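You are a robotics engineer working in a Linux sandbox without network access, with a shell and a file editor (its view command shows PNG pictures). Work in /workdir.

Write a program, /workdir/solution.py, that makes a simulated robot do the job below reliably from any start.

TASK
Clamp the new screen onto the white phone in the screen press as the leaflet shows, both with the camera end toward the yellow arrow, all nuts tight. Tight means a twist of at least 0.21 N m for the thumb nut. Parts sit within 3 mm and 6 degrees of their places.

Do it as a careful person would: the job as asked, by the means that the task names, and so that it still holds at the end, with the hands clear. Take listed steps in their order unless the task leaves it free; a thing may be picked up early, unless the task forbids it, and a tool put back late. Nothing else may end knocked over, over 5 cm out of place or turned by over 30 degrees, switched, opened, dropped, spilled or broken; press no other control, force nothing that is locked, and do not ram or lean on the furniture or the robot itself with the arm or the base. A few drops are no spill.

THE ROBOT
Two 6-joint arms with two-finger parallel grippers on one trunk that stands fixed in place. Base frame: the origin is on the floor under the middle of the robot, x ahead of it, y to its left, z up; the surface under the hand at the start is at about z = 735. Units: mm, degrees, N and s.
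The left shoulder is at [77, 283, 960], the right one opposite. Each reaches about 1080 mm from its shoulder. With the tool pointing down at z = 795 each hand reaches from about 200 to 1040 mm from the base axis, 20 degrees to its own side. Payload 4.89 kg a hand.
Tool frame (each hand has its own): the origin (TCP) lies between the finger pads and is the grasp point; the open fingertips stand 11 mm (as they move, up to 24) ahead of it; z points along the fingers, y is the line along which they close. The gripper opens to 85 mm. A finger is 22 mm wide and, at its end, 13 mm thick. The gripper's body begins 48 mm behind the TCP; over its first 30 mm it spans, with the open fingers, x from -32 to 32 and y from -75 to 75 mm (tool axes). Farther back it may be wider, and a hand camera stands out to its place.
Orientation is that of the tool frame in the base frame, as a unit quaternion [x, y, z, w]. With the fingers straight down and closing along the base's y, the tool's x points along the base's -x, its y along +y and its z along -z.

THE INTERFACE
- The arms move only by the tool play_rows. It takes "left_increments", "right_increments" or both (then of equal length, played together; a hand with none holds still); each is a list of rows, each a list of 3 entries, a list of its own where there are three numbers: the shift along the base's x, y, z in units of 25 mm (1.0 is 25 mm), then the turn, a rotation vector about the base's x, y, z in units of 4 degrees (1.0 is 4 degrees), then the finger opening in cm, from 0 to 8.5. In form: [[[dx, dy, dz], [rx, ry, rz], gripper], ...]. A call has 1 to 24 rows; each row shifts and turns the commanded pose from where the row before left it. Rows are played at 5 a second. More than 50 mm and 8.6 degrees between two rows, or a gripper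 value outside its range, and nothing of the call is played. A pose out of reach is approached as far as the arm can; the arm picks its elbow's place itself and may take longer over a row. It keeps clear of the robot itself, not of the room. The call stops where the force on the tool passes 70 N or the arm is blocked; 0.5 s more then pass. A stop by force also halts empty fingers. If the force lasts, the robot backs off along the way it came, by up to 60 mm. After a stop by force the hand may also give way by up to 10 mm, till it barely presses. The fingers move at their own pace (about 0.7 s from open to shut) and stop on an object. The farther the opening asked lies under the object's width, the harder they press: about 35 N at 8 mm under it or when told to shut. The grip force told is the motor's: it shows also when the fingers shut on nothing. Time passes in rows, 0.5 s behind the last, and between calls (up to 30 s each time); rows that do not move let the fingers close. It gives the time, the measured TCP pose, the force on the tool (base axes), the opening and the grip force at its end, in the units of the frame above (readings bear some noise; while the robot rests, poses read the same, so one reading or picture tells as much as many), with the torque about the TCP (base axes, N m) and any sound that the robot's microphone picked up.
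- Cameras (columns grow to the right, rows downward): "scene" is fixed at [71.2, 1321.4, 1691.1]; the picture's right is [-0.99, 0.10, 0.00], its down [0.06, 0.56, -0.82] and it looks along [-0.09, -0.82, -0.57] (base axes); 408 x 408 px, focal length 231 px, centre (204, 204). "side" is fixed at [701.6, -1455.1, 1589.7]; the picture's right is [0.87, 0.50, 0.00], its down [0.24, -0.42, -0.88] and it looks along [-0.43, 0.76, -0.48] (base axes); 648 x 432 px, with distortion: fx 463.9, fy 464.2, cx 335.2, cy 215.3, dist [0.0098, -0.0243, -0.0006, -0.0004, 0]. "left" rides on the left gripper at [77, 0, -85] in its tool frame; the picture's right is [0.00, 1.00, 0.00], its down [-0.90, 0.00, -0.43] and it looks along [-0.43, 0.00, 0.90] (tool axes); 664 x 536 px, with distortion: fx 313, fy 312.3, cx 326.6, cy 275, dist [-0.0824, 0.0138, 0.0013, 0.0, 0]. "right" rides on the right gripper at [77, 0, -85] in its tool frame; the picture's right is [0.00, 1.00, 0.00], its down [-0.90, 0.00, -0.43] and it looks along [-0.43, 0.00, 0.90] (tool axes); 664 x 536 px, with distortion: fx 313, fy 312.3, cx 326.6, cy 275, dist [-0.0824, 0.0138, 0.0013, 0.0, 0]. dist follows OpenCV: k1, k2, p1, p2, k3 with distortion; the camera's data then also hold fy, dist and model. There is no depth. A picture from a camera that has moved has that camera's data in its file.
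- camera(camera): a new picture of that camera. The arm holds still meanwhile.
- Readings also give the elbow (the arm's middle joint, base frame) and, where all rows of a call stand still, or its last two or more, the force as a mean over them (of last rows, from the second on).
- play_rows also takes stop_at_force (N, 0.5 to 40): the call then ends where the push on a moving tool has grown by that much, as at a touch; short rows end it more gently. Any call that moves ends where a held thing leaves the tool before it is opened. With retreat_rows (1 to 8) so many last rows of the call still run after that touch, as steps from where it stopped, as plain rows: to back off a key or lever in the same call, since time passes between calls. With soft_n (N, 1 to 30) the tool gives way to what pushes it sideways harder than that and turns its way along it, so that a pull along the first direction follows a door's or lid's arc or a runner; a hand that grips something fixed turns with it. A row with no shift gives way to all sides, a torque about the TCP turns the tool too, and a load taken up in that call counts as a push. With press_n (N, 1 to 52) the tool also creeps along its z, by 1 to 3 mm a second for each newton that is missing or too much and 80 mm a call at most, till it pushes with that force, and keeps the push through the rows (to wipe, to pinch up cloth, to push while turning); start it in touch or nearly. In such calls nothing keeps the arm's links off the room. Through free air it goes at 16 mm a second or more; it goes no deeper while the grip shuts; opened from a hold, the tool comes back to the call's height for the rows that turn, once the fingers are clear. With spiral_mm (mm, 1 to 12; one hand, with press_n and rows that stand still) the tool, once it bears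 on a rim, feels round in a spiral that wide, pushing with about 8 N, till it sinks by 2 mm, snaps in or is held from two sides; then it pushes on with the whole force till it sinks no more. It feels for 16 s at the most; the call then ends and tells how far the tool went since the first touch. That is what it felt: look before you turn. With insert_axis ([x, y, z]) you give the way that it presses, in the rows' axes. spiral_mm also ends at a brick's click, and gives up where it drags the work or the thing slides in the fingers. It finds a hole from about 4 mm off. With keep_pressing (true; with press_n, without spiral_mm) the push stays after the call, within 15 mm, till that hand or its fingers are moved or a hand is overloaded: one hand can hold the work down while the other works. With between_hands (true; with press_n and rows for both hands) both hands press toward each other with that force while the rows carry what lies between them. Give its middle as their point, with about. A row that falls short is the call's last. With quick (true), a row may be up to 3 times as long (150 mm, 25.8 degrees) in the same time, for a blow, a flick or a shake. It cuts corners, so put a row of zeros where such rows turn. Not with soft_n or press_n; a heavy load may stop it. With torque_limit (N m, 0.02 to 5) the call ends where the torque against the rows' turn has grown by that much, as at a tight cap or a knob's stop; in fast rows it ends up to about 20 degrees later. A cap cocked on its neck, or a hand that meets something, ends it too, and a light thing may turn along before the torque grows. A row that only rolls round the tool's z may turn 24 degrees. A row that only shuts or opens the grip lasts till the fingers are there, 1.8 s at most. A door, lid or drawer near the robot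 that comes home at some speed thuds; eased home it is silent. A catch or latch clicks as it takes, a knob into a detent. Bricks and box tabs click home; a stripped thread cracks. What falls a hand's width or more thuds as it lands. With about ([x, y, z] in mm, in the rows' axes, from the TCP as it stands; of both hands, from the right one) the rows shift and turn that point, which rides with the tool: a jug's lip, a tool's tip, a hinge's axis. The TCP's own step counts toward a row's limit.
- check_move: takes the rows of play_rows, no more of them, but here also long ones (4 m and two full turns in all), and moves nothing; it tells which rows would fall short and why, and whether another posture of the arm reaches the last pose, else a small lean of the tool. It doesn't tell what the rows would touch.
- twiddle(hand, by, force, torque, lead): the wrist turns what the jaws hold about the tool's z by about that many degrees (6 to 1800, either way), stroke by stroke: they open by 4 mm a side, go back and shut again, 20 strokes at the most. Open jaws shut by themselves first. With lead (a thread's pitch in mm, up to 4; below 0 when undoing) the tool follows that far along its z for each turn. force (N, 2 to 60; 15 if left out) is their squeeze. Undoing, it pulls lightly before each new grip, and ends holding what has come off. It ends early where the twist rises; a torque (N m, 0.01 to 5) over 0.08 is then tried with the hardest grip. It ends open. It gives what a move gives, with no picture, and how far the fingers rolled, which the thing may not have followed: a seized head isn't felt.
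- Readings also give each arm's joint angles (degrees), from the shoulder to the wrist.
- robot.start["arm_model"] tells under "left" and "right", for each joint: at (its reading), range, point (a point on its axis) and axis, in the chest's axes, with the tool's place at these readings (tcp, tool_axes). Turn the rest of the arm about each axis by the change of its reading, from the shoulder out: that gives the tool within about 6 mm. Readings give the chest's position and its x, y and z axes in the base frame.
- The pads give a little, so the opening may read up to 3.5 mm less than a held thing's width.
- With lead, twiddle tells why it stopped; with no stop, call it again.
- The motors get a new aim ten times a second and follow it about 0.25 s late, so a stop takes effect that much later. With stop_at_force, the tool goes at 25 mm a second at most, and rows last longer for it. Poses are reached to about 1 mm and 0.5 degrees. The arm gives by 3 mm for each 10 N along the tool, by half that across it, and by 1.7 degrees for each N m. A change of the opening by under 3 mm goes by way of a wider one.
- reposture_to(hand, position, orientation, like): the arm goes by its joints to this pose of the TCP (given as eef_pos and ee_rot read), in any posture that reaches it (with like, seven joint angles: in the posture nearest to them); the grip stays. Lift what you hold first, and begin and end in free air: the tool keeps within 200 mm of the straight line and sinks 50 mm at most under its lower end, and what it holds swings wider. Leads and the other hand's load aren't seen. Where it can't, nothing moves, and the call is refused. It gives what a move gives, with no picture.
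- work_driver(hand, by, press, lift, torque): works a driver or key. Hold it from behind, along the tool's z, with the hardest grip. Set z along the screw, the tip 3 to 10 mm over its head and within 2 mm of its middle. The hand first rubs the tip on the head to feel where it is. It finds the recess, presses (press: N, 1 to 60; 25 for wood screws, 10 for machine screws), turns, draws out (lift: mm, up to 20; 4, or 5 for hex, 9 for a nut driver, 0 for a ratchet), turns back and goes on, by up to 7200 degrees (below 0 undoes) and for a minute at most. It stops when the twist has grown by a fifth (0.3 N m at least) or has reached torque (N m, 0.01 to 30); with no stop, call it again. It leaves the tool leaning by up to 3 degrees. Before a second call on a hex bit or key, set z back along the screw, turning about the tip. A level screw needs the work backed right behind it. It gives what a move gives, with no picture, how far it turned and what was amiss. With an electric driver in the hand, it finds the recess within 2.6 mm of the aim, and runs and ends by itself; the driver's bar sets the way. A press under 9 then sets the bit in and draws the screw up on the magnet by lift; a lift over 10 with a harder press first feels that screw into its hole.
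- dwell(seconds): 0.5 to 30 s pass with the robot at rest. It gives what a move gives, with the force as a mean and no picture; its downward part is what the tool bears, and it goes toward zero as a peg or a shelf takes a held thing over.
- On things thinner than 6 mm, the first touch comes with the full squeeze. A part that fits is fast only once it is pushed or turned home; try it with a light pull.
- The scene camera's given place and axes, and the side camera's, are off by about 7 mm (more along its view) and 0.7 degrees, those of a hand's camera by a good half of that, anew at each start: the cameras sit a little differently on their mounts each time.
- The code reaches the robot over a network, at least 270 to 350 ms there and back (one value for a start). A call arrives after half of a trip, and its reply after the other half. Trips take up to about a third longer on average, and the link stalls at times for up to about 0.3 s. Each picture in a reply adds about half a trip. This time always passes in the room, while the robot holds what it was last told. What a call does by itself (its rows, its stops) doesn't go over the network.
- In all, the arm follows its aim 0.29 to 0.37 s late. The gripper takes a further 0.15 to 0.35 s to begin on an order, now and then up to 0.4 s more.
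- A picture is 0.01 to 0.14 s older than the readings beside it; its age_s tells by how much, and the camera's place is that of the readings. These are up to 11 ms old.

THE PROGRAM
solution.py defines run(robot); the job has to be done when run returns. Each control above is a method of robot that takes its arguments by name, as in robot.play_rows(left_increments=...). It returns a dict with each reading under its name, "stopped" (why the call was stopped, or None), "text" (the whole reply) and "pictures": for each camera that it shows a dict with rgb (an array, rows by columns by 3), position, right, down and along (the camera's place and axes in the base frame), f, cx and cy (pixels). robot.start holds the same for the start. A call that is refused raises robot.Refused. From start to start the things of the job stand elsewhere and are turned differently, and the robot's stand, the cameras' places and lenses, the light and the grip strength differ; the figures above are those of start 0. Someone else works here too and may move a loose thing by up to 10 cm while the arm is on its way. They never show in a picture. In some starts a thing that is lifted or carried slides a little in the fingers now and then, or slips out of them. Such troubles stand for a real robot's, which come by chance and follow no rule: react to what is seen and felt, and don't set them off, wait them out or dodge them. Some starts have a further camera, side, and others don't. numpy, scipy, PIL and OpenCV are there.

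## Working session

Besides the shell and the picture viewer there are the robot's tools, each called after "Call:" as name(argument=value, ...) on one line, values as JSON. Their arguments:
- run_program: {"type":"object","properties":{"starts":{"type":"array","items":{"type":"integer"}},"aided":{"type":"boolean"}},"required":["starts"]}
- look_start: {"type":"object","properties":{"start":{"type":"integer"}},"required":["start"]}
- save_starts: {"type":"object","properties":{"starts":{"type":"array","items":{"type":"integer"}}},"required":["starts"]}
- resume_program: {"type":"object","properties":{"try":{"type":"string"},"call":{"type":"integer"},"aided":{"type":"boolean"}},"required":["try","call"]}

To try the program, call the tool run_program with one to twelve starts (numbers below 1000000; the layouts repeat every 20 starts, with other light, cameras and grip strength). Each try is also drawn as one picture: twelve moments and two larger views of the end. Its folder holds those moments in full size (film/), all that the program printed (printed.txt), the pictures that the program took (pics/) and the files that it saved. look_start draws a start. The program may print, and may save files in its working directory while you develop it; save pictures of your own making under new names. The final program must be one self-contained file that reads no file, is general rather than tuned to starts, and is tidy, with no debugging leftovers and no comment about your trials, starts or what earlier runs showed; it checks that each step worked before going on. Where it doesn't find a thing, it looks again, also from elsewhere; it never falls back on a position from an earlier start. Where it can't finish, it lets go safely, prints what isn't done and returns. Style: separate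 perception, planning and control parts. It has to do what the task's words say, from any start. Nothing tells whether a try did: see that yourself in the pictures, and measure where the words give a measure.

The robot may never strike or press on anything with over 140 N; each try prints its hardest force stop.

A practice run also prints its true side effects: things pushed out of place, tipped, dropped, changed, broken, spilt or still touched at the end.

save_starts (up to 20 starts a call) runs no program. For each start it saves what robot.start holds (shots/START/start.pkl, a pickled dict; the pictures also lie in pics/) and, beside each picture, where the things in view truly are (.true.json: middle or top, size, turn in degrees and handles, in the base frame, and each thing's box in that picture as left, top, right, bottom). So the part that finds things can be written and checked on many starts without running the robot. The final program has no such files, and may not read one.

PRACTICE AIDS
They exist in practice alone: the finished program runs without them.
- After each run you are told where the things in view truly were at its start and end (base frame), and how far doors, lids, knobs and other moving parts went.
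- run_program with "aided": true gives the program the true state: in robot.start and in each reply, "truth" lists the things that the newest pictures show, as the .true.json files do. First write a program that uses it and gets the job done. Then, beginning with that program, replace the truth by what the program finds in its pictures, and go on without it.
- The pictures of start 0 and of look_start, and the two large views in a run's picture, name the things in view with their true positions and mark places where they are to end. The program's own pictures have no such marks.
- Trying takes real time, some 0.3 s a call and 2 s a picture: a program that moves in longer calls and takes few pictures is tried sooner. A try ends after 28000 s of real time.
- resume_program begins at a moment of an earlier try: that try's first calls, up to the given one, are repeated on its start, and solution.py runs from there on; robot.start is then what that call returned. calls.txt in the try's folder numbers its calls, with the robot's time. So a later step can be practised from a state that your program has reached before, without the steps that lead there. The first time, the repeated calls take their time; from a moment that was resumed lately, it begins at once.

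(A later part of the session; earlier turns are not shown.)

```bash
cd /workdir/dev; cat src/70_job.py
```

```text
# =============================================================================
# Control: looking, handling and the job itself
# =============================================================================

HIGH = 1070.0               # a height of the TCP that clears all on the table


def locate_mat(robot, arms):
    """The mat's rough pose from the first pictures; if they do not show it, the hands look around."""
    pictures = robot.start["pictures"]
    views = [View(pictures["scene"])] + [arm.view_of(pictures[arm.side]) for arm in arms]
    for arm, heading in itertools.product(arms, (0, 60, -60, 0)):
        mat = find_mat(views, TABLE_HEIGHT + MAT.height)
        if mat:
            return mat
        arm.move(Pose(downward(heading), arm.aim.p))
        views.append(arm.look())
    raise Setback("the mat with the press is not to be seen")


def stations(arm):
    """An arm's pose beside the mat, and the one so far out that its shoulder is turned away from the mat too."""
    side = np.sign(arm.chain.points[0, 1])
    return Pose(downward(0), (480, 600 * side, HIGH)), Pose(downward(90 * side), (100, 880 * side, HIGH))


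def park(arm):
    raised = Pose(downward(0), (np.clip(arm.aim.p[0], 450, 600), arm.aim.p[1], max(arm.aim.p[2], 890)))
    arm.move(raised, raised.at_height(HIGH), *stations(arm))


class Scout:
    """Takes the hand's camera around and keeps the bench up to date."""

    def __init__(self, arm, bench):
        self.arm, self.bench, self.rounds = arm, bench, 0

    def look_from(self, choices):
        """A view from the first reachable pose of each list."""
        views = [self.arm.look() for poses in choices if any(map(self.arm.travel, filter(self.arm.reaches, poses)))]
        return views or [self.arm.look()]

    def survey(self):
        """Look the whole mat over, and the press from three sides."""
        bench, mount = self.bench, self.arm.mount
        self.arm.asked_opening = FULL_OPENING
        for _ in range(4):
            views = self.look_from(survey_viewpoints(bench.mat, self.rounds))
            self.rounds += 1
            if not bench.find_press(views):
                bench.lay_mat(find_mat(views, bench.level) or bench.mat)
                continue
            views += self.look_from(press_viewpoints(bench.press))
            if bench.measure_press(views) if mount.calibrated else bench.calibrate(mount, views):
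                bench.measure_mat(views)
                bench.loose = [thing for thing in bench.loose if thing.quality > 0.8]
                bench.update(views)
                bench.find_lost()
                return
        raise Setback("the press is not to be seen")

    def glance(self):
        """Bring what the camera sees from here up to date."""
        view, bench = self.arm.look(), self.bench
        if share_in_sight(Thing(PRESS, bench.press), view) > 0.7 and not bench.measure_press([view]):
            raise Setback("the press is not where it was")
        bench.update([view])

    def check_seat(self, seat):
        """Look down on a seat; gives the part in it."""
        view = self.arm.look()
        part = self.bench.placed(seat).body(0.5)
        seen = self.bench.measure_press([view], [part]) and self.bench.seen_in(seat, [view])
        if not seen:
            raise Setback(f"the {seat.kind.name} is not seen in its place")
        return seen


class Handler:
    """What the hand does with the parts."""

    def __init__(self, arm, bench):
        self.arm, self.bench = arm, bench

    def hover(self, plan):
        self.arm.asked_opening = max(plan.opening, 30.0)
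        if not self.arm.travel(plan.hover):
            raise Setback(f"the arm finds no way to the {plan.thing.kind.name}")

    def rise(self):
        """Straight up, slowly at first, until the hand clears the press."""
        arm, height = self.arm, self.bench.level + HOVER_HEIGHT
        if arm.aim.p[2] < height + 20:
            steps = [arm.aim.raised(6), arm.aim.raised(12), arm.aim.raised(24)]
            arm.move(*steps, arm.aim.at_height(max(height, arm.aim.p[2] + 45)))

    def close_in(self, plan):
        """Bring the fingertips down to just over the thing."""
        arm = self.arm
        if arm.asked_opening != plan.opening:
            arm.grip(plan.opening)
        arm.move(plan.standoff.at_height(arm.aim.p[2]))
        if arm.feel(plan.standoff, 5, step=4):
            raise Setback(f"the hand met something on its way down to the {plan.thing.kind.name}")
        arm.settle(plan.standoff, 0.7)

    def reach_down(self, plan):
        """Put the fingers down beside the thing; where they cannot go deep, feel for what it lies on."""
        arm, name, shallow = self.arm, plan.thing.kind.name, plan.depth < 3.4
        self.close_in(plan)
        if arm.feel(plan.at_depth(plan.depth + shallow * (plan.swing + 3.5)), 4):
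            if plan.depth_at(arm.pose) - plan.swing < min(0.4 * plan.depth, plan.depth - 2):
                raise Setback(f"the fingers did not get down beside the {name}")
            bite = 1.0 if shallow and plan.swing else -0.2
            arm.move(arm.pose.shifted((bite - plan.swing) * plan.top.R[:, 2]))
        elif abs(plan.depth_at(arm.pose) - plan.depth) > 0.8:
            arm.move(plan.pose)

    def pick(self, grasp):
        arm, kind = self.arm, grasp.thing.kind
        self.bench.failures.append((grasp.thing, grasp.pose))      # until it has worked
        self.reach_down(grasp)
        arm.grip(max(grasp.width - 9, 0.0))
        if not arm.grips(grasp.width):
            arm.grip(grasp.opening)
            raise Setback(f"the fingers did not close on the {kind.name}")
        held = Thing(kind, Pose(grasp.held().pose.R, arm.pose.inverse().apply(grasp.face.p)))
        arm.held, arm.held_width = Thing(kind, held.pose.shifted(held.middle * [0, -1, 0])), grasp.width
        if arm.feel(grasp.pose.raised(10), 12, step=4):
            arm.held = None
            arm.grip(grasp.opening)
            raise Setback(f"the {kind.name} does not come up")
        self.bench.loose.remove(grasp.thing)
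        self.bench.failures.pop()

    def shove(self, push):
        """Push a thing along the mat, or over; it stops at whatever resists."""
        arm, thing = self.arm, push.thing
        self.bench.failures.append((Thing(thing.kind, thing.pose), push.pose))      # counts only if it stays there
        self.reach_down(push)
        start = arm.aim
        arm.feel(start.shifted(push.way), 12, step=4)
        thing.pose = thing.pose.shifted(0.9 * (arm.aim.p - start.p))
        arm.move(arm.aim.shifted(-3 * push.way / np.linalg.norm(push.way)))
        self.rise()
        arm.grip(FULL_OPENING)

    def draw_out(self, drag):
        """Press the fingertips lightly on a thing and take it along."""
        arm = self.arm
        self.bench.failures.append((drag.thing, drag.pose))
        self.close_in(drag)
        arm.feel(drag.pose, 4)
        arm.wipe(drag.way, 6)
        self.rise()

    def carry(self, goals, rise, terrain):
        """Take the held thing to at least `rise` above the best of the tool poses; gives that pose."""
        arm = self.arm
        for goal in sorted(goals, key=arm.effort):
            above = goal.raised(rise)
            if arm.reaches(goal) and arm.reaches(above):
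                hang = max(pose.p[2] - arm.held.kind.body(pose @ arm.held.pose)[:, 2].min() for pose in (arm.aim, goal))
                hang = max(hang, tip_reach(arm.opening)) + 0.05 * arm.held.kind.length      # a long part may droop
                path = carrying_path(arm.waypoints([above], 35), hang, terrain)
                retreat = retreat_from(goal, arm.held)
                if arm.can_follow(*path[::4], goal, retreat, retreat.at_height(self.bench.level + HOVER_HEIGHT)):
                    arm.move(*path)
                    return goal
        return None

    def release(self):
        """Let go and rise; a thing that is to tip over gets room for that first."""
        arm = self.arm
        held, arm.held = arm.held, None
        arm.grip(min(arm.held_width + (25 if can_be_tipped(held) else 9), FULL_OPENING))
        if can_be_tipped(held):
            arm.move(retreat_from(arm.aim, held), step=8)
        self.rise()

    def lay_down(self, height):
        """Lower the held thing onto whatever is below it, expected with the TCP at `height`, and let go."""
        arm = self.arm
        if not arm.feel(arm.aim.at_height(height + 12), 9, step=4):
            arm.feel(arm.aim.at_height(height - 4), 4)
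        self.bench.loose.append(Thing(arm.held.kind, arm.load().pose, MIN_QUALITY))
        self.release()

    def set_aside(self, origin, rise=18.0):
        """Lay the held thing down on a free spot of the mat, away from `origin`."""
        held, terrain = self.arm.held, Terrain(self.bench)
        rise = CLUTTER_HEIGHT if can_be_tipped(held) else rise
        for spot in free_spots(held.kind, origin, terrain):
            goal = self.carry(poses_to_let_go(held, self.arm.held_width, spot, terrain), rise, terrain)
            if goal:
                return self.lay_down(goal.p[2])
        raise Setback(f"there is no room to lay the {held.kind.name} down")

    def measure_load(self, view):
        """The held part as a view shows it."""
        kind, expected = self.arm.held.kind, self.arm.load().pose
        spread = (4, 1, 1, 1, 2, 3) if kind.is_round else (5, 1.5, 4, 4, 5, 2)
        seen = fit_pose(kind, expected, [view], spread, WIDE[1:])
        if seen.quality < 0.7:
            seen = clearest([seen, fit_pose(kind, expected, [view], LOOSE, (16, 11) + WIDE)])
        return seen

    def aim_at(self, seat):
        """Measure the held part and the press in one picture; gives the tool pose that seats the part."""
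        arm, bench, kind = self.arm, self.bench, seat.kind
        view = arm.look()
        seen = self.measure_load(view)
        if seen.quality < 0.55:
            raise Setback(f"the {kind.name} is not seen in the fingers")
        arm.held = Thing(kind, arm.pose.inverse() @ seen.pose)
        if not bench.measure_press([view], [seen.body(1)]):
            raise Setback("the press is not where it was")
        goal = min(tool_poses_for(arm.held, bench.placed(seat)), key=lambda pose: pose.gap_to(arm.pose)[1])
        if goal.tilt < 2:
            goal = Pose(downward(goal.heading), goal.p)
            goal = goal.shifted(bench.placed(seat).pose.p - goal.apply(laid_flat(arm.held).p))
        if not clears_hand(goal, kind.width, Terrain(bench)):
            raise Setback(f"the {kind.name} sits too far askew in the fingers")
        return goal

    def catches_on_guides(self, height):
        """Lower a layer by `height` to between the guides; tells whether one of them tipped it in the fingers."""
        arm = self.arm
        arm.feel(arm.aim.raised(-height), 10)
        seen = self.measure_load(arm.look())
        return abs(turn_vector(arm.load().pose.R.T @ seen.pose.R)[1]) > 2.5

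    def push_home(self, goal, enough):
        """Lower the held part until at most `enough` is left, or as far as it goes; gives what is left."""
        self.arm.feel(self.arm.aim.at_height(goal.p[2] - 2.5), 10, expected_within=enough + 2.5)
        return self.arm.pose.p[2] - goal.p[2]

    def insert(self, seat):
        """Bring the held part into its seat, a nut onto its thread; the fingers keep hold of it."""
        arm, bench, kind = self.arm, self.bench, seat.kind
        bottom = seat.pose.p[2] - kind.height
        entry = (GUIDE.height if kind in LAYERS else STUD.height) - bottom + 2
        if not self.carry(tool_poses_for(arm.held, bench.placed(seat)), STUD.height - bottom + 7, Terrain(bench)):
            raise Setback(f"the arm cannot bring the {kind.name} to its place")
        goal = self.aim_at(seat)
        for attempt in range(4):
            if kind in LAYERS or attempt or goal.tilt > 2 or np.linalg.norm((goal.p - arm.pose.p)[:2]) > 4:
                arm.move(goal.at_height(max(arm.aim.p[2], goal.p[2] + entry + 2)), goal.raised(entry + 2), step=15)
                goal = self.aim_at(seat)
            arm.settle(goal.raised(entry))
            if not (kind is SCREEN and self.catches_on_guides(entry - 6)):
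                fingertips = goal.apply([(x, 0, tip_reach(kind.width)) for x in (-11, 11)])[:, 2].min()
                home = THREAD_ENTRY if kind is NUT else max(0.0, bench.press.p[2] + bottom - fingertips)
                left = self.push_home(goal, home + 1.5)
                if attempt and left > max(home + 2.5, entry - 6):
                    arm.feel_for_hole()
                    left = self.push_home(goal, home + 1.5)
                if left < home + 2.5:
                    return
            arm.move(arm.aim.at_height(goal.p[2] + entry + 2), step=6)
        raise Setback(f"the {kind.name} does not go into its place")

    def screw(self, depth, torque):
        """Turn the nut between the fingers down by `depth`, or until it resists with the torque,
        and rise from it. Gives the twist that was reached and how far the nut can have gone down."""
        wanted, turned, twists = 360 * depth / THREAD_PITCH, 0.0, [0.0]
        while wanted - turned > 20 and max(twists) < torque and np.count_nonzero(twists) < 3:
            rolled, twist = self.arm.twiddle(min(wanted - turned, 1800), torque)
            turned += rolled
            twists.append(twist)
        self.rise()
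        return max(twists), THREAD_PITCH * turned / 360


class Job:
    """The leaflet's steps in their order, each checked and, if need be, tried again."""

    ATTEMPTS = 8
    SNUG, ENOUGH, TIGHT = 0.08, 0.23, 0.3       # N m
    STAYED_PUT = 0.7        # a nut that goes down by less hardly eases its neighbours

    def __init__(self, robot, arms, bench):
        self.robot, self.bench, self.seats = robot, bench, seats()
        self.employ(*(arms[::-1] if bench.mat.p[1] > 0 else arms))

    def employ(self, arm, idle):
        self.arm, self.idle = arm, idle
        self.scout, self.hand = Scout(arm, self.bench), Handler(arm, self.bench)

    def choose_arm(self, *groups):
        """Change arms if only the idle one commands a thing of a group; the earlier groups decide."""
        working, idle = ([any(map(arm.commands, things)) for things in groups] for arm in (self.arm, self.idle))
        if idle > working:
            park(self.arm)
            self.employ(self.idle, self.arm)
            self.arm.move(stations(self.arm)[0])
            self.scout.survey()

    def run(self):
        park(self.idle)
        for seat in self.seats:
            self.persist(self.fit_nut if seat.kind is NUT else self.fit_part, seat)
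        self.tighten_nuts()

    def left_undone(self):
        empty = [seat for seat in self.seats if seat not in self.bench.mounted]
        return [f"fit the {seat.kind.name}" for seat in empty] + ["tighten the nuts"]

    def persist(self, step, seat):
        """Do a step; after a setback, take stock and begin it anew."""
        for attempt in range(self.ATTEMPTS):
            try:
                if attempt:
                    self.take_stock(seat)
                return step(seat)
            except (Setback, self.robot.Refused) as setback:
                print(f"Setback with the {seat.kind.name}: {setback}")
        raise Setback(f"no success with the {seat.kind.name} in {self.ATTEMPTS} attempts")

    def get_clear(self):
        """Empty the hand and take it up from the bench."""
        arm = self.arm
        if arm.squeeze > 8 and not arm.held:
            arm.grip(min(arm.opening + 9, FULL_OPENING))
        self.hand.rise()
        if arm.held:
            self.hand.set_aside(self.bench.press, rise=CLUTTER_HEIGHT)

    def take_stock(self, seat):
        """Get clear and look everything over; the part may have dropped into its seat, or anywhere."""
        bench = self.bench
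        self.get_clear()
        self.scout.survey()
        if seat not in bench.mounted and bench.seen_in(seat, bench.views):
            bench.mount(seat)

    def fetch(self, seat):
        """Take the part for a seat in hand, first moving whatever is in its way."""
        bench, moved, surveyed, looked = self.bench, [], False, False
        for _ in range(24):
            if not bench.of_kind(seat.kind) and not surveyed:
                self.scout.survey()
                surveyed = True
            wanted = [thing for part in bench.next_of_kind(seat.kind) for thing in uppermost(part, bench)]
            self.choose_arm(wanted, [bench.placed(seat)])
            plan, leads_to_seat = next_move(bench.placed(seat), self.arm, bench, moved)
            if plan is None:
                break
            if not (looked and self.arm.is_near(plan.hover)):
                self.hand.hover(plan)
                self.scout.glance()
                looked = True
            elif leads_to_seat:
                return self.hand.pick(plan)
            else:
                self.shift(plan)
                moved, surveyed, looked = moved + [plan.thing.kind], may_tumble(plan), False
        raise Setback("it is not to be found within reach")

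    def shift(self, plan):
        """Move a thing elsewhere or turn it face up, and see how it lies then."""
        if isinstance(plan, Push):
            self.hand.shove(plan)
        elif isinstance(plan, Drag):
            self.hand.draw_out(plan)
        else:
            self.hand.pick(plan)
            self.hand.set_aside(plan.thing.pose)
        if may_tumble(plan):
            self.scout.survey()
        else:
            self.scout.glance()

    def fit_part(self, seat):
        if seat not in self.bench.mounted:
            self.fetch(seat)
            self.hand.insert(seat)
            self.hand.release()
            self.scout.check_seat(seat)
            self.bench.mount(seat)

    def fit_nut(self, seat):
        """Run a nut down until it nearly bears; any farther, it would lever up the bar's other end."""
        if seat not in self.bench.mounted:
            self.fetch(seat)
            self.hand.insert(seat)
            self.hand.screw(THREAD_ENTRY - 0.4, self.SNUG)
        else:
            self.hand.hover(self.grasp_on(self.bench.placed(seat)))
        for _ in range(3):
            nut = self.scout.check_seat(seat)
            self.bench.mount(seat)
            height = nut.pose.p[2] - self.bench.placed(seat).pose.p[2]
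            if height < 2.2:
                return
            self.turn_nut(nut, min(height, THREAD_ENTRY) - 1, self.SNUG)
        raise Setback("it does not run down its thread")

    def grasp_on(self, nut):
        grasps = grasps_of(Thing(NUT, nut.pose.levelled()), self.bench)
        grasp, _ = cheapest([(0, grasp, None) for grasp in grasps], self.arm)
        if grasp is None:
            raise Setback("the fingers have no room beside it")
        return grasp

    def turn_nut(self, nut, depth, torque):
        self.hand.reach_down(self.grasp_on(nut))
        return self.hand.screw(depth, torque)

    def tighten(self, seat):
        """Turn a mounted nut tight; gives how far it has gone down, as both the fingers and the camera tell."""
        self.choose_arm([self.bench.placed(seat)])
        self.hand.hover(self.grasp_on(self.bench.placed(seat)))
        nut = self.scout.check_seat(seat)
        twist, lead = self.turn_nut(nut, 4.0, self.TIGHT)
        if twist < self.ENOUGH:
            raise Setback(f"it does not draw tight, but turns at {twist:.2f} N m")
        return min(lead, nut.pose.p[2] - self.scout.check_seat(seat).pose.p[2])

    def tighten_nuts(self):
        """Go round crosswise until no nut gives any more, since each one eases its neighbours."""
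        nuts = [seat for seat in self.seats if seat.kind is NUT]
        for _ in range(5):
            if max([self.persist(self.tighten, seat) for seat in nuts]) < self.STAYED_PUT:
                return
        raise Setback("the nuts keep giving")

    def withdraw(self):
        """Leave the bench with empty hands."""
        try:
            self.get_clear()
        except Setback:
            if self.arm.held:
                self.hand.lay_down(self.bench.level + 10)
        park(self.arm)


def run(robot):
    job = None
    try:
        arms = [Arm(robot, "right"), Arm(robot, "left")]
        job = Job(robot, arms, Bench(locate_mat(robot, arms)))
        job.run()
        print("The screen is clamped onto the phone and all four nuts are tight.")
    except (Setback, robot.Refused) as setback:
        print(f"Stopped: {setback}. Not done: {', '.join(job.left_undone()) if job else 'the whole job'}.")
    try:
        if job:
            job.withdraw()
    except (Setback, robot.Refused) as setback:
        print(f"The hand could not be drawn back: {setback}.")
```

```bash
cd /workdir/dev; cat src/50_plan.py
```

```text
# =============================================================================
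# Planning: seats, viewpoints, grasps, pushes, free spots and paths
# =============================================================================

TABLE_HEIGHT = 735.0        # roughly; the measured foot of the press gives the mat's exact level
HOVER_HEIGHT = 122.0        # of the TCP over the mat; the empty hand clears the press there
CLUTTER_HEIGHT = 85.0       # allowed for whatever stands around the mat
TRUNK_ROOM = 400.0          # how far ahead a low wrist has to stay
PITCHES = (-15, 15, 30)     # a leaning tool reaches nearer to the trunk than an upright one
NUT_TIPPING_STANCE = (0, 0, -30)        # offset, roll and pitch of a grasp that can stand a nut on its rim


def seats():
    """The places of all parts in the press's frame, in the leaflet's order."""
    places = {BAR: [(36, 0, 90), (-36, 0, 90)], BUFFER: [(*stud, 0) for stud in STUDS]}
    places[NUT] = places[BUFFER]
    heights = np.cumsum([kind.height for kind in PARTS])
    return [Thing(kind, Pose.level(x, y, height, yaw))
            for kind, height in zip(PARTS, heights) for x, y, yaw in places.get(kind, [(0, 0, 0)])]


def alike_poses(thing):
    """All poses in which the thing would look and fit the same."""
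    return [thing.pose.nudged([0, 0, 0, 0, 0, angle]) for angle in range(0, 360, thing.kind.symmetry)]


def viewpoint(target, heading, pitch, distance):
    """The tool pose at which the clear part of the hand camera's picture is centred on a target."""
    axes = downward(heading, pitch)
    return Pose(axes, target - axes @ (distance * CLEAR_SIGHT + CAMERA_PLACE))


def survey_viewpoints(mat, round_number):
    """For each quarter of the mat a list of tool poses, the best first; later rounds look from elsewhere."""
    frame = Pose.level(*mat.p, wrap(mat.yaw, 180))
    shift = 25 * ((round_number + 1) % 3 - 1)
    return [[viewpoint(frame.apply([x + shift, y, 0]), heading + shift, pitch, 310)
             for pitch in (10, 0, -12, -24, 22) for heading in (0, 40, -40)]
            for x, y in [(-75, -125), (-75, 125), (110, 125), (110, -125)]]


def press_viewpoints(press):
    """Three lists of tool poses that look at the press from different sides."""
    return [[viewpoint(press.p + 10 * UP, heading + swing, pitch + lean, distance)
             for lean in (0, -12, 12) for swing in (0, 30, -30)]
            for heading, pitch, distance in [(-80, -20, 240), (0, 12, 220), (80, -20, 240)]]


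class Terrain:
    """How high everything on the bench stands, less the thing that is to be moved."""

    def __init__(self, bench, without=None):
        self.bench, self.grid = bench, bench.grid
        self.on_mat = self.grid.cover(MAT.body(bench.mat))
        self.heights = bench.level - MAT.height * ~self.on_mat
        for thing in bench.ribs() + bench.press_parts() + bench.stack() + bench.loose:
            if not (thing is without or without and thing.kind is without.kind and coincide(thing, without)):
                cells = self.grid.cover(thing.body(0.8))
                tops = np.minimum(thing.top_at(self.grid.points[cells]), thing.body()[:, 2].max())
                if without and thing in bench.loose and bench.lies_on(without, thing):
                    tops = np.clip(without.top_at(self.grid.points[cells]) - without.kind.height, tops - 2, tops)
                self.heights[cells] = np.maximum(self.heights[cells], tops)
        self.near_heights = cv2.dilate(self.heights, self.grid.disc(3))
        clutter = cv2.dilate(bench.clutter.astype(np.uint8), self.grid.disc(6))
        self.depth_in_clutter = self.grid.step * cv2.distanceTransform(clutter, cv2.DIST_L2, 3)

    def room_under(self, points):
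        return (points[:, 2] - lookup(self.grid.cells(points), self.heights)).min()

    def near_miss(self, points):
        """How far the points stand below things that they pass closely."""
        return np.clip((lookup(self.grid.cells(points), self.near_heights) - points[:, 2]).max(), 0, 6)

    def intrusion(self, points):
        """How far points reach in among the things around the mat, whose heights are not known."""
        low = points[points[:, 2] < self.bench.level + CLUTTER_HEIGHT]
        return min(lookup(self.grid.cells(low), self.depth_in_clutter).max(initial=0), 25.0)

    def share_on_unexplained(self, points):
        strange = lookup(self.grid.cells(points[points[:, 2] < self.bench.level + 15]), self.bench.unexplained)
        return strange.sum() / max(len(strange), 1)

    def lets_pass(self, thing, way):
        """Whether nothing higher than a rib stands in the way of a thing that is moved level."""
        core = thing.body(-4)
        ahead = self.grid.cover(np.vstack([core, core + way])) & ~self.grid.cover(thing.body(2))
        return (self.heights[ahead] < thing.body()[:, 2].min() + RIB.height + 3).all()

    def highest_near(self, point, radius):
        near = np.linalg.norm(self.grid.points[..., :2] - point[:2], axis=-1) < radius
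        return self.heights[near].max(initial=self.bench.level + CLUTTER_HEIGHT * self.bench.clutter[near].any())

    def resting(self, thing):
        """The thing, upper side as its face, without the slight slant or gap under it that measuring leaves."""
        pose = thing.upper_side if thing.pose.tilt > 2.5 else thing.upper_side.levelled()
        cells = self.grid.cover(thing.body())
        underside = Thing(thing.kind, pose).top_at(self.grid.points[cells]) - thing.kind.height
        gap = (underside - self.heights[cells]).min(initial=np.inf)
        return Thing(thing.kind, pose.raised(-gap) if 0 < gap < 3 else pose)

    def crowding(self):
        """From 0 to 1, how unfit each cell is for a thing to lie on: taken, or too near the trunk."""
        bench, (x, y, _) = self.bench, np.moveaxis(self.grid.points, -1, 0)
        taken = 1.0 * ((self.heights > bench.level + 1) | bench.unexplained | ~self.on_mat)
        for rib in bench.ribs():
            taken[self.grid.cover(rib.body(1))] *= 0.5
        return np.maximum(taken, np.clip((np.maximum(280, 180 + 0.6 * np.abs(y)) - x) / 100, 0, 1))


class Approach:
    """One way to put the fingertips down beside a thing. `top` is an upright tool frame where they pass the
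    height of its top face; the tool leans by `pitch` about their lower corner. They go down at `opening`
    and then close to `width`; depths are those of the closed fingertips."""

    def __init__(self, thing, top, pitch, width, opening):
        self.thing, self.face, self.top, self.width, self.opening = thing, thing.pose, top, width, opening
        self.lean = Pose(turn([0, pitch, 0])) @ Pose(p=(8 * np.sign(pitch), 0, -tip_reach(width)))
        self.swing = (tip_reach(width) - tip_reach(opening)) * np.cos(np.radians(pitch))
        self.cost = 0.1 * abs(pitch)
        self.way = np.zeros(3)      # of the fingers once they are down

    def at_depth(self, depth):
        return self.top.advanced(depth) @ self.lean

    def depth_at(self, tool):
        return (self.top.inverse() @ tool @ self.lean.inverse()).p[2]

    def hand_at(self, depth):
        return self.at_depth(depth).advanced(tip_reach(self.width)).apply(swept_by_hand(self.width, self.opening))

    def sink(self, wanted, terrain):
        """Settle on the depth, as near to the wanted one as there is room for, and count the risks."""
        shares = np.linspace(0, 1, int(np.linalg.norm(self.way) / 10) + 1)
        hand = np.vstack([self.hand_at(wanted) + share * self.way for share in shares])
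        self.depth = wanted + min(0.0, terrain.room_under(hand) - 0.3)
        self.holds = self.depth > min(0.5 * self.thing.kind.height, 4.5)
        self.pose, self.standoff = self.at_depth(self.depth), self.at_depth(-6)
        rise = max(terrain.bench.level + HOVER_HEIGHT, self.thing.pose.p[2] + 60) - self.pose.p[2]
        self.hover = self.pose.advanced(rise / self.pose.R[2, 2])
        self.failures = terrain.bench.failures_at(self.thing)
        repeats = sum(np.linalg.norm(self.pose.p - tried.p) < 7 and abs(wrap(self.pose.yaw - tried.yaw, 180)) < 20
                      for tried in self.failures)
        self.cost += (15 * max(0.0, 0.85 - self.thing.quality) + 4 * repeats + 12 * terrain.share_on_unexplained(hand)
                      + (0.25 + 0.75 * len(self.failures)) * terrain.intrusion(hand)
                      + 0.4 * terrain.near_miss(hand + (wanted - self.depth) * UP))

    def held(self):
        """The thing as it will sit in the tool's frame."""
        return Thing(self.thing.kind, self.pose.inverse() @ self.face)

    def course(self):
        """The poses that follow the hover, and one a little beyond them toward the trunk, as a margin."""
        return (self.standoff.at_height(self.hover.p[2]), self.pose.shifted((-8, 0, -8)), self.pose.shifted(self.way))


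class Grasp(Approach):
    """Taking a thing from above, with the tool turned by `angle`, shifted along the thing by `offset`,
    rolled against it by `roll`, and with the open fingers `gap` away from its sides."""

    GAP_COSTS = {6.0: 0.0, 4.0: 1.5, 2.5: 4.0, 1.5: 10.0}

    def __init__(self, thing, face, terrain, angle, offset, roll, pitch, gap):
        kind = thing.kind
        middle = face.nudged([0, 0, -kind.height / 2, roll, 0, 0])
        lower_edge = kind.height / 2 - kind.width / 2 * np.sin(np.radians(abs(roll)))
        top = middle.nudged([0, 0, lower_edge, 0, 0, angle]) @ Pose(POINTING_DOWN, (offset, 0, 0))
        super().__init__(thing, top, pitch, kind.width, kind.width + 2 * gap)
        self.sink(max(kind.height - (0.5 if kind.height < 8 else 1.3), 3.5), terrain)
        if thing.is_face_down:
            self.holds &= self.depth > kind.height - 0.5 * kind.steps[0].height     # past a nut's collar
        self.face = Thing(kind, face).turned_over().pose if thing.is_face_down else face
        self.suits_press = not pitch and abs(offset) <= (12 if kind in LAYERS else 36)     # clear of the studs
        self.cost += (10 * (1 - min(self.depth, kind.height) / kind.height) + self.GAP_COSTS[gap]
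                      + 0.1 * abs(offset) + 0.3 * abs(roll) + 0.5 * max(0.0, self.pose.tilt - STEEP)
                      + 5 * len(self.failures)
                      + 15 * (thing.is_face_down and not can_be_tipped(self.held())))


class Pinch(Approach):
    """Taking a flat thing that stands on edge by its two faces. The fingers come in along `line`, the z axis of
    a frame in the thing's middle plane."""

    def __init__(self, thing, terrain, line):
        track = line.apply(np.arange(-80, 20)[:, None] * UP)
        inside = within(thing.kind.outline, thing.pose.inverse().apply(track)) > 0
        super().__init__(thing, Pose(line.R, track[inside.argmax()]), 0, thing.kind.height, thing.kind.height + 20)
        self.sink(14.0, terrain)
        self.holds = inside.any() and self.depth > 8
        self.cost += 0.1 * line.tilt + 0.1 * np.linalg.norm(line.p - thing.middle) + 0.5 * (14 - self.depth)


class Push(Approach):
    """Shoving a thing along `way` with the shut fingers, which reach `depth` below `height` behind it."""

    def __init__(self, thing, terrain, way, height, depth, heading, pitch):
        body, ahead = thing.body(), way / np.linalg.norm(way)
        super().__init__(thing, Pose(downward(heading), (*body.mean(0)[:2], height)), pitch, 0.0, 0.0)
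        hand = self.hand_at(depth)
        overlap = (hand[hand[:, 2] < body[:, 2].max() + 2] @ ahead).max() - (body @ ahead).min()
        self.top, self.way = self.top.shifted(-(overlap + 4) * ahead), way + 4 * ahead
        self.sink(depth, terrain)


class Drag(Approach):
    """Drawing a small thing along `way` with the shut fingertips pressed on its top, `offset` ahead of its middle."""

    def __init__(self, thing, terrain, way, offset, heading):
        place = thing.middle + offset * way / np.linalg.norm(way)
        super().__init__(thing, Pose(downward(heading), (*place[:2], thing.body()[:, 2].max() + 4)), 0, 0.0, 0.0)
        self.way = way
        self.sink(12.0, terrain)
        self.holds = self.depth > 6
        self.cost += 0.6 * offset + 0.2 * (12 - self.depth)


def grasps_of(thing, bench, awkward=False):
    """The grasps of a thing that leave its neighbours alone; if asked for, also leaning and far-out ones."""
    terrain, kind = Terrain(bench, thing), thing.kind
    face, slant = terrain.resting(thing).pose, np.degrees(np.arcsin(thing.upper_side.R[2, 1]))
    rolls = [0.0] + (np.clip([-slant / 2, -slant], -15, 15).tolist() if kind in LAYERS and abs(slant) > 2.5 else [])
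    near, far = ([0], [-7, -4, 0, 4, 7]) if kind.is_round else (range(-36, 37, 4), range(-48, 49, 8))
    stances = set(itertools.product(near, rolls, [0]))
    if awkward:
        stances.update([NUT_TIPPING_STANCE] if kind is NUT and thing.is_face_down else [])
        stances.update(itertools.product(far, [0], PITCHES))
        stances.update(itertools.product(far, rolls + [-12, -6, 6, 12] * (not kind.is_round), [0]))
    grasps = []
    for angle, stance in itertools.product(range(0, 360, min(kind.symmetry, 180)), sorted(stances)):
        options = [Grasp(thing, face, terrain, angle, *stance, gap) for gap in Grasp.GAP_COSTS]
        grasps += sorted((grasp for grasp in options if grasp.holds), key=lambda grasp: grasp.cost)[:1]
    return grasps


def pinches_of(thing, bench):
    terrain, pinches = Terrain(bench, thing), []
    for angle, offset, side in itertools.product(range(0, 360, 30), (0, 30, -30), (90, -90)):
        line = Pose(thing.pose.R @ turn(angle * UP) @ turn([side, 0, 0]), thing.middle)
        if line.R[2, 2] < 0 and line.tilt < 55:
            pinches.append(Pinch(thing, terrain, line.nudged([offset, 0, 0, 0, 0, 0])))
            pinches[-1].cost += 2 * bool(angle % 90)
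    return [pinch for pinch in pinches if pinch.holds]


def pushes_along(way, thing, terrain, height, depth):
    bearing = np.degrees(np.arctan2(way[1], way[0]))
    pushes = [Push(thing, terrain, way, height, depth, bearing + angle, pitch)
              for angle in (0, 90, 180, 270) for pitch in (0, *PITCHES)]
    return [push for push in pushes if push.holds]


def pushes_of(thing, bench):
    """The shoves that slide a clearly seen thing over the mat, the cheaper the more room it has afterward."""
    kind, terrain, pushes = thing.kind, Terrain(bench, thing), []
    face = terrain.resting(thing)
    for angle, distance in itertools.product(range(0, 360, 45 if kind.is_round else 90), (35, 60)):
        ahead = turn([0, 0, thing.pose.yaw + angle])[:, 0]
        way, corners = distance * ahead, thing.body()
        if thing.quality >= FAIR_QUALITY and within(MAT.body(bench.mat)[:4, :2], thing.pose.p + way) > 30:
            passed = terrain.crowding[bench.grid.cover(np.vstack([corners, corners + way]))].mean()
            around = terrain.crowding[bench.grid.cover(thing.body(15) + way)].mean()
            rear = thing.pose.p + ahead * ((corners - thing.pose.p) @ ahead).min()
            for push in pushes_along(way, thing, terrain, face.top_at(rear), max(kind.height - 1, 3.5)):
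                push.cost += 6 + 15 * (passed + around) + 10 * thing.is_face_down
                pushes.append(push)
    return pushes


def drags_of(thing, bench):
    """The ways to draw a thing off the press, where the fingers may get neither around nor behind it."""
    terrain, drags = Terrain(bench, thing), []
    for bearing, distance in itertools.product(bench.press.yaw + np.arange(0, 360, 45), (35, 60)):
        way = distance * turn(bearing * UP)[:, 0]
        if terrain.lets_pass(thing, way) and within(MAT.body(bench.mat)[:4, :2], thing.middle + way) > 20:
            for offset, angle in itertools.product((0, 4, 8), (0, 90, 180, 270)):
                drags.append(Drag(thing, terrain, way, offset, bearing + angle))
                drags[-1].cost += 16 + 10 * terrain.crowding[bench.grid.cover(thing.body(10) + way)].mean()
    return [drag for drag in drags if drag.holds]


def topplings_of(thing, bench):
    """The shoves at its highest part that tip a thing on edge over, so that it lies face up."""
    axis = thing.pose.R[:, 2] * [1, 1, 0]
    top, terrain = thing.body()[:, 2].max(), Terrain(bench, thing)
    ways = [24 * side * axis / np.linalg.norm(axis) for side in ((-1,) if thing.kind.back else (-1, 1))]
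    return [push for way in ways if not thing.kind.is_round or terrain.lets_pass(thing, way / 2)
            for push in pushes_along(way, thing, terrain, top, 7.0)]


def ways_to_shift(thing, bench):
    is_round, tilt, ways = thing.kind.is_round, thing.pose.tilt, []
    if tilt <= (65 if is_round else STEEP):
        ways += grasps_of(thing, bench, awkward=True) + pushes_of(thing, bench)
    if thing.is_on_edge and not is_round:
        ways += pinches_of(thing, bench)
    if thing.is_on_edge and (is_round or tilt > 75):
        ways += topplings_of(thing, bench)
    if is_round and bench.is_on_press(thing):
        ways += drags_of(thing, bench)
    return ways


def may_tumble(plan):
    """Whether there is no telling how the thing will lie once it has been shifted that way."""
    return plan.thing.is_overturned or isinstance(plan, Drag)


def laid_flat(held):
    """A held thing's pose in the tool frame once it is let go and its sideways slant has fallen flat."""
    normal = held.pose.R[:, 2]
    roll = np.arctan2(normal[1], -normal[2])
    middle = held.pose.advanced(-held.kind.height / 2).p + held.kind.width / 2 * abs(np.sin(roll)) * UP
    return Pose(turn([-np.degrees(roll), 0, 0]) @ held.pose.R, middle).advanced(held.kind.height / 2)


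def tool_poses_for(held, place):
    """The tool poses that put a held thing in a place."""
    return [pose @ laid_flat(held).inverse() for pose in alike_poses(place)]


def lean_to_lay_flat(held):
    """How far the tool would have to lean for a held thing to lie flat and face up."""
    return np.degrees(np.arccos(np.clip(-held.pose.R[2, 2], -1, 1)))


def can_be_tipped(held):
    """Whether a thing that cannot be laid face up reaches far enough ahead to be stood on edge and let fall.
    A small one does only if the camera ends up on top of the hand."""
    lean, normal = lean_to_lay_flat(held), held.pose.R[:, 2]
    ahead = held.middle @ (UP - normal[2] * normal)
    needed = 0.0 if held.kind.is_round and normal[0] > 0 else 31.0
    return STEEP < lean < 120 or 120 <= lean < 155 and ahead > needed * np.sin(np.radians(lean))


def tipping_pose(held, place):
    """The tool pose that stands a held thing on its far edge, from where it falls face up into a place."""
    flat = place @ held.pose.inverse()
    ahead = flat.R[:, 2] * [1, 1, 0] / np.linalg.norm(flat.R[:2, 2])
    edge = place.p + ahead * ((held.kind.body(place) - place.p) @ ahead).max() - held.kind.height * UP
    tipping = turn(np.cross(UP, ahead) * min(lean_to_lay_flat(held) - STEEP, 80))
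    return Pose(tipping, edge) @ flat.shifted(-edge)


def retreat_from(pose, held):
    """Where the hand goes before it rises from a thing that it has let go; one that tips over needs room."""
    return pose.advanced(-60 if can_be_tipped(held) else 0)


def open_hand(pose, width, extra):
    """The points of the hand at a tool pose, as it opens from a width."""
    return pose.advanced(tip_reach(width)).apply(swept_by_hand(width, min(width + extra, FULL_OPENING)))


def around_wrist(pose, radius):
    """Points on a tube around the wrist at a tool pose."""
    return pose.apply(np.vstack([lifted(circle(radius), -back) for back in range(100, 310, 6)]))


def clears_hand(pose, width, terrain):
    """Whether the hand behind the fingertips, holding a part and then letting go, touches nothing."""
    hand = open_hand(pose, width, 9)
    return terrain.room_under(hand[(hand - pose.p) @ pose.R[:, 2] < tip_reach(width) - 12]) > 0


def poses_to_let_go(held, width, spot, terrain):
    """The tool poses at which a held thing can be left on a spot: face up, if the hold allows that."""
    places, poses = [spot, spot.nudged(HALF_TURN)], []
    if not can_be_tipped(held):
        held = held.turned_over() if lean_to_lay_flat(held) > 90 else held
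        poses = [pose for place in places for pose in tool_poses_for(held, Thing(held.kind, place))]
        return [pose for pose in poses
                if clears_hand(pose, width, terrain) and not terrain.intrusion(open_hand(pose, width, 9))]
    for pose in (tipping_pose(held, place) for place in places):
        lack = max(0.0, -terrain.room_under(np.vstack([open_hand(pose, width, 25), around_wrist(pose, 50)])))
        arm_shadow = [pose.advanced(-back).at_height(spot.p[2]).p for back in (0, 80, 160, 240)]
        has_room = arm_shadow[-1][0] > TRUNK_ROOM and not terrain.intrusion(np.r_[arm_shadow, around_wrist(pose, 70)])
        if has_room and lack < 0.2 * held.kind.length:
            poses.append(pose.raised(lack))
    return poses


def cheapest(options, arm):
    """Of options (added cost, approach, seat or None) the best approach that the arm can make, with its seat."""
    def is_refused(pose):
        return any(np.linalg.norm(pose.p - other.p) < 12 and abs(wrap(pose.yaw - other.yaw)) < 20
                   and np.linalg.norm(pose.R[:, 2] - other.R[:, 2]) < 0.07 for other in refused)

    def gets_to(seat, grasp):
        return any(arm.reaches(goal) and arm.reaches(goal.raised(70)) for goal in tool_poses_for(grasp.held(), seat))

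    refused = []
    for _, plan, seat in sorted(options, key=lambda option: option[0] + option[1].cost + arm.effort(option[1].hover)):
        if not is_refused(plan.pose) and arm.reaches(plan.pose) and (seat is None or gets_to(seat, plan)):
            if arm.way_to(plan.hover, *plan.course()):
                return plan, seat
            refused.append(plan.pose)
    return None, None


def uppermost(thing, bench):
    """The thing itself, or what lies on top of it."""
    things = [thing]
    for _ in range(3):
        things = [upper for lower in things for upper in bench.covers(lower) or [lower]]
    return things


def obstacles_to(kind, bench):
    """What might be moved so that a part of the kind can be taken, each with the cost of that detour."""
    def strange_area_around(thing):
        return bench.unexplained[bench.grid.cover(thing.body(20))].sum()

    def crowds(other):
        return max(part.overlap(other, 25)[0] for part in parts)

    parts = bench.next_of_kind(kind)
    ranked = [(8, part) for part in parts]
    if parts:
        ranked += zip(itertools.count(14), sorted(filter(crowds, bench.loose), key=crowds, reverse=True))
    if all(part.is_overturned for part in parts):       # it may lie hidden under a layer
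        layers = sorted((thing for thing in bench.loose if thing.kind in LAYERS), key=strange_area_around, reverse=True)
        ranked += zip(itertools.count(40 if parts else 8, 8), layers)
    return {upper: detour for detour, thing in ranked[::-1] for upper in uppermost(thing, bench)}


def next_move(seat, arm, bench, moved):
    """The best grasp of a part for the seat, and that seat; else a way to shift the part or something in
    its way, and None. `moved` lists the kinds that were shifted for this seat already."""
    parts = bench.next_of_kind(seat.kind)
    options = [(0, grasp, seat) for part in parts if not (part.is_overturned or bench.covers(part))
               for grasp in grasps_of(part, bench) if grasp.suits_press]
    easy = cheapest([option for option in options if option[1].cost < 9], arm)
    if easy[0]:
        return easy
    options = [option for option in options if option[1].cost >= 9]
    for thing, detour in obstacles_to(seat.kind, bench).items():
        repeats = moved.count(thing.kind)
        if repeats < thing.kind.count + 2 * bool(parts):
            options += [(detour + 3 * repeats, plan, None) for plan in ways_to_shift(thing, bench)]
    return cheapest(options, arm)


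def free_spots(kind, origin, terrain):
    """Places on the mat with room for a thing and the fingers, away from where it lay; best first."""
    bench, grid = terrain.bench, terrain.grid
    crowding = np.maximum(terrain.crowding, grid.cover(kind.body(origin, 5)))
    way = np.linalg.norm(grid.points[..., :2] - (origin.p[:2] + bench.mat.p[:2]) / 2, axis=-1)
    window, spots = Grid(grid.frame, (180, 180), grid.step), []
    for yaw in range(0, 180, 15):
        frame = grid.frame.nudged([0, 0, 0, 0, 0, yaw])
        fingers = frame.apply(lifted(rounded_box(40, kind.width + 50, 0), 0))
        cost = cv2.filter2D(crowding, -1, window.cover(kind.body(frame, 6)) + 0.3 * window.cover(fingers)) + 0.1 * way
        limit = cost.min() + 40
        while cost.min() < limit:
            best = np.unravel_index(cost.argmin(), cost.shape)
            spots.append((cost[best], Pose(frame.R, (*grid.points[best][:2], bench.level + kind.height))))
            cv2.circle(cost, (int(best[1]), int(best[0])), int(50 / grid.step), float(limit), -1)
    return [pose for _, pose in sorted(spots, key=lambda pair: pair[0])]


def carrying_path(straight, hang, terrain):
    """A straight path raised in one arch over all that stands near it; `hang` is the load's reach below the TCP."""
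    heights = np.array([terrain.highest_near(pose.p, 95) + hang + 10 for pose in straight])
    heights[[0, -1]] = np.maximum(heights[[0, -1]], [straight[0].p[2], straight[-1].p[2]])
    heights = np.minimum(np.maximum.accumulate(heights), np.maximum.accumulate(heights[::-1])[::-1])
    for k in range(len(heights) - 2, 0, -1):
        heights[k] = max(heights[k], heights[k + 1] - 15)
    return [pose.at_height(height) for pose, height in zip(straight, heights)]
```

```bash
cd /workdir/dev; cat src/60_control.py; cat exp7.py; cat build.sh
```

```text
# =============================================================================
# Control: one arm
# =============================================================================

class Setback(Exception):
    """A step did not work as planned."""


class Chain:
    """Kinematics of one arm, to judge reach and to unwind the wrist the right way round."""

    def __init__(self, model, chest):
        self.rest = np.array(model["at"], float)
        self.limits = np.array(model["range"], float)
        self.axes = np.array(model["axis"], float) @ chest.R.T
        self.points = chest.apply(model["point"])
        self.tool = chest @ Pose(np.array(model["tool_axes"]).T, model["tcp"])
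        self.moving = self.limits[:, 1] > self.limits[:, 0]

    def forward(self, joints):
        """The tool's pose, its Jacobian (mm and degrees for each degree) and the places of the joints."""
        link, axes, points = Pose(), [], []
        for axis, point, angle in zip(self.axes, self.points, joints - self.rest):
            axes.append(link.R @ axis)
            points.append(link.apply(point))
            rotation = turn(axis * angle)
            link = link @ Pose(rotation, point - rotation @ point)
        tool = link @ self.tool
        return tool, np.c_[np.radians(np.cross(axes, tool.p - np.array(points))), axes].T, np.array(points)

    def solve(self, goal, margin=4.0):
        """Joint angles for the goal in the starting posture; None if it is out of reach or brings the wrist low."""
        joints = self.rest.copy()
        joints[-1] += self.axes[-1, 2] * wrap(goal.yaw - self.tool.yaw)
        for _ in range(40):
            tool, jacobian, places = self.forward(joints)
            miss = np.r_[goal.p - tool.p, turn_vector(goal.R @ tool.R.T)]
            if np.abs(miss).max() < 0.5:
                joints[-1] = wrap(joints[-1])
                room = np.minimum(joints - self.limits[:, 0], self.limits[:, 1] - joints)
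                wrist_is_high = places[-3:-1, 2].min() > max(goal.p[2] + 60, TABLE_HEIGHT + 150)
                return joints if room[self.moving].min() > margin and wrist_is_high else None
            step = np.linalg.solve(jacobian.T @ jacobian + 0.01 * np.eye(len(joints)), jacobian.T @ miss)
            joints = joints + step / max(1.0, np.abs(step).max() / 15)
        return None

    def spin(self, joints_from, joints_to):
        """The turn about the vertical that the first and the last joint make together."""
        change = joints_to - joints_from
        return change[0] * self.axes[0, 2] + change[-1] * self.axes[-1, 2]


class Arm:
    """Moves one hand and keeps track of its commanded pose and of what it holds."""

    ROWS_PER_CALL = 24
    LOAD_LOST = "left the tool"

    def __init__(self, robot, side):
        self.robot, self.side = robot, side
        start = robot.start
        self.read(start)
        self.aim = self.pose
        self.asked_opening = min(self.opening, FULL_OPENING)
        self.held = None        # posed in the tool frame
        self.held_width = 0.0
        chest = Pose(np.array(start["chest axes"]).T, start["chest position"])
        self.chain = Chain(start["arm_model"][side], chest)
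        self.mount = Mount(start["pictures"][side], self.pose)

    def read(self, reply):
        side = self.side
        self.reply = reply
        self.pose = Pose(Rotation.from_quat(reply[side + "_ee_rot"]).as_matrix(), reply[side + "_eef_pos"])
        self.force = np.array(reply[side + "_contact_force"], float)
        self.opening = float(reply[side + "_grip_width"])
        self.squeeze = float(reply[side + "_gripper_force"])
        self.joints = np.array(reply[side + "_joint angles"], float)

    def view_of(self, picture):
        return View(picture, self.pose, self.opening, self.mount)

    def look(self):
        reply = self.robot.camera(camera=self.side)
        return self.view_of(reply["pictures"][self.side])

    def load(self):
        """The held thing in the base frame."""
        return Thing(self.held.kind, self.pose @ self.held.pose)

    def grips(self, width):
        return -4 < self.opening - width < 3

    def reaches(self, pose):
        return self.chain.solve(pose) is not None

    def commands(self, thing):
        """Whether the arm gets over a thing with reach to spare."""
        outward = (thing.middle - self.chain.points[0]) * [1, 1, 0]
        heading, beyond = np.degrees(np.arctan2(outward[1], outward[0])), 40 * outward / np.linalg.norm(outward)
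        return self.reaches(Pose(downward(heading), thing.middle + beyond).raised(HOVER_HEIGHT + 20))

    def is_near(self, pose):
        return np.linalg.norm((pose.p - self.aim.p)[:2]) < 25 and abs(wrap(pose.yaw - self.aim.yaw)) < 25

    def effort(self, pose):
        """A cost for a pose that is far away or winds the wrist up."""
        outward = pose.p - self.chain.points[0]
        wrist = wrap(pose.heading - np.degrees(np.arctan2(outward[1], outward[0])))
        return (wrist / 120) ** 2 + np.linalg.norm(pose.p - self.aim.p) / 500 - 1.5 * self.is_near(pose)

    def waypoints(self, goals, step=40.0, angle=8.0):
        """Poses along straight lines through the goals, with the wrist turning the way it can."""
        poses, joints = [self.aim], self.joints
        for goal in goals:
            start = poses[-1]
            spin = wrap(goal.yaw - start.yaw)
            solved = self.chain.solve(goal, margin=-10)
            if solved is not None:
                spin += 360 * round((self.chain.spin(joints, solved) - spin) / 360)
                joints = solved
            lean = turn_vector(turn(-spin * UP) @ goal.R @ start.R.T)
            count = np.ceil(max(np.linalg.norm(goal.p - start.p) / step, (abs(spin) + np.linalg.norm(lean)) / angle, 1))
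            poses += [Pose(turn(share * spin * UP) @ turn(share * lean) @ start.R, start.p + share * (goal.p - start.p))
                      for share in np.arange(1, count + 1) / count]
        return poses

    def rows(self, poses):
        return [[((b.p - a.p) / 25).tolist(), (turn_vector(b.R @ a.R.T) / 4).tolist(), self.asked_opening / 10]
                for a, b in zip(poses, poses[1:])]

    def can_follow(self, *goals):
        """Whether the robot itself finds the way through the goals in reach and clear of its body."""
        rows = self.rows(self.waypoints(goals, 150, 45))[:self.ROWS_PER_CALL]
        return not any("fall short" in key for key in self.robot.check_move(**{self.side + "_increments": rows}))

    def play(self, poses, **options):
        """Pass through the poses, one a row; tells whether all rows ran."""
        rows = self.rows(poses)
        for first in range(0, len(rows), self.ROWS_PER_CALL):
            chunk = {self.side + "_increments": rows[first:first + self.ROWS_PER_CALL]}
            self.read(self.robot.play_rows(**chunk, **options))
            reason = self.reply["stopped"] or ""
            self.aim = self.pose if reason else poses[-1]
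            if self.held and (self.LOAD_LOST in reason or not self.grips(self.held_width)):
                kind, self.held, self.aim = self.held.kind, None, self.pose
                raise Setback(f"the {kind.name} slipped out of the fingers")
            if reason:
                return False
        return True

    def move(self, *goals, step=40.0):
        """Go through the goals in free air, `step` mm a row."""
        poses = self.waypoints(goals, step)
        for _ in range(3):
            if self.play(poses + poses[-1:]):
                distance, angle = self.aim.gap_to(self.pose)
                if distance < 10 and angle < 4:
                    return self.trim()
                poses = [self.aim] * 3
            elif self.LOAD_LOST in self.reply["stopped"]:       # late word of a slip; the hand is free
                poses = self.waypoints(goals, step)
            else:
                raise Setback(f"the {self.side} arm was stopped: {self.reply['stopped']}")
        self.aim = self.pose
        raise Setback(f"the {self.side} arm fell short of its goal")

    def trim(self):
        """Take half of the motors' standing error into the aim, so that the next move makes it good."""
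        if np.linalg.norm(self.force) < 2.5:
            half_turn = turn(turn_vector(self.aim.R.T @ self.pose.R) / 2)
            self.aim = Pose(self.aim.R @ half_turn, (self.aim.p + self.pose.p) / 2)

    def way_to(self, goal, *onward):
        """The corners of a way to the goal that keeps to the higher of its two ends, or else of the straight
        one; None if the arm can follow neither, and go on from there as given."""
        height = max(self.aim.p[2], goal.p[2])
        ways = [self.aim.at_height(height), goal.at_height(height), goal], [goal]
        return next((way for way in ways if self.can_follow(*way, *onward)), None)

    def travel(self, goal):
        """Go to a pose in free air; tells whether there was a way."""
        way = self.way_to(goal)
        if way:
            self.move(*way)
        return bool(way)

    def settle(self, goal, tolerance=0.45):
        """Come to rest at the goal as exactly as the motors allow; the height may be off twice as far."""
        for _ in range(6):
            if np.linalg.norm((self.pose.p - goal.p) * [1, 1, 0.5]) < tolerance and goal.gap_to(self.pose)[1] < 0.8:
                return
            self.move(goal, step=10)
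        if goal.gap_to(self.pose)[0] > 3.5:
            raise Setback(f"the {self.side} arm does not come to its goal")

    def feel(self, goal, force, step=2.0, expected_within=0.0):
        """Go slowly toward the goal until something is touched; tells whether it was. A jolt of the arm feels
        like a touch too, so it takes two stops in one place, or one as near to the goal as was expected."""
        for _ in range(10):
            before = self.pose
            touched = not self.play(self.waypoints([goal], step), stop_at_force=force)
            self.trim()
            if not touched or before.gap_to(self.pose)[0] < 1 or goal.gap_to(self.pose)[0] < expected_within:
                break
        return touched

    def feel_for_hole(self):
        self.play([self.aim] * 5, press_n=10, spiral_mm=3)
        self.aim = self.pose

    def wipe(self, way, force):
        """Go along a way while pressing down on whatever is under the fingertips."""
        self.play(self.waypoints([self.aim, self.aim, self.aim.shifted(way)], 3), press_n=force)
        self.aim = self.pose

    def grip(self, opening):
        self.asked_opening = opening
        self.play([self.aim] * 4)

    def twiddle(self, angle, torque):
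        """Turn a nut down its thread; gives how far the fingers rolled and the twist at which they stopped, or 0."""
        reply = self.robot.twiddle(hand=self.side, by=angle, lead=THREAD_PITCH, torque=torque,
                                   force=max(15.0, 130 * torque))
        self.read(reply)
        self.aim, self.held = self.pose, None
        self.asked_opening = min(self.opening, FULL_OPENING)
        rolled, reason = abs(float(reply["fingers rolled"])), reply["stopped"] or ""
        slipped_at = re.search(r"at about ([\d.]+) N m", reason)
        if slipped_at:
            return rolled, float(slipped_at[1])
        if "twist" in reason:
            return rolled, torque
        if reason or rolled < 1:
            raise Setback(f"the thumb nut could not be turned: {reason}")
        return rolled, 0.0

_M,_N,_SEED,_CAP=11,7,2,1300
_seen=[]
def _look(s):
    reply=s.robot.camera(camera=s.side);_seen.append(reply.get('truth',[]))
    return s.view_of(reply['pictures'][s.side])
Arm.look=_look
_sv=Scout.survey
def _survey(s):
    _sv(s);b=s.bench;name={'thumb nut':'thumb nut','buffer':'rubber buffer'}[seats()[_M].kind.name]
    T={(tuple(b.press.inverse().apply(t['centre']).round().tolist()),round(t['tilt'])) for T in _seen[-7:] for t in T if t['name']==name}
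    log('   TRUTH',sorted(t for t in T if abs(t[0][0])<110 and abs(t[0][1])<110 and not(abs(abs(t[0][0])-36)<2 and abs(abs(t[0][1])-46)<2)),'| seen',[(b.press.inverse().apply(t.middle).round().tolist(),round(t.pose.tilt),bool(t.is_face_down),round(float(t.quality),2)) for t in b.of_kind(seats()[_M].kind) if np.linalg.norm(t.middle-b.press.p)<130])
Scout.survey=_survey
def _jobrun(job):
    global _M
    x0=job.robot.start['left_eef_pos'][0];_M=11
    b=job.bench;seat=job.seats[_M];rng=np.random.default_rng(int(x0)+_SEED);t0=time.time()
    park(job.idle)
    for s in job.seats[:_M]: job.persist(job.fit_part,s)
    job.ATTEMPTS=2
    for k in range(_N):
        try: job.persist(job.fetch,seat)
        except Setback: log('EXP FAILED');b.loose=[t for t in b.loose if not b.is_on_press(t)];job.persist(job.fetch,seat)
        if time.time()-t0>_CAP or k==_N-1: break
        arm=job.arm;x,y=rng.uniform(-16,16),rng.choice([-1,1])*rng.uniform(26,52)
        try: job.hand.carry(tool_poses_for(arm.held,Thing(seat.kind,b.press@Pose.level(x,y,71+seat.kind.height))),1,Terrain(b))
        except Setback: pass
        arm.held=None;arm.grip(60);log(f'EXP DROP {x:.0f} {y:.0f} real {time.time()-t0:.0f}');job.hand.rise();job.scout.survey()
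_plain=Job.run
Job.run=lambda job:(_jobrun if min(abs(job.robot.start['left_eef_pos'][0]-x) for x in (522.9,583.7))<.3 else _plain)(job)
cd /workdir/dev; cat src/*.py "$@" > /workdir/solution.py; python -m pyflakes /workdir/solution.py 2>/dev/null; python -c "import ast;ast.parse(open('/workdir/solution.py').read())"
```

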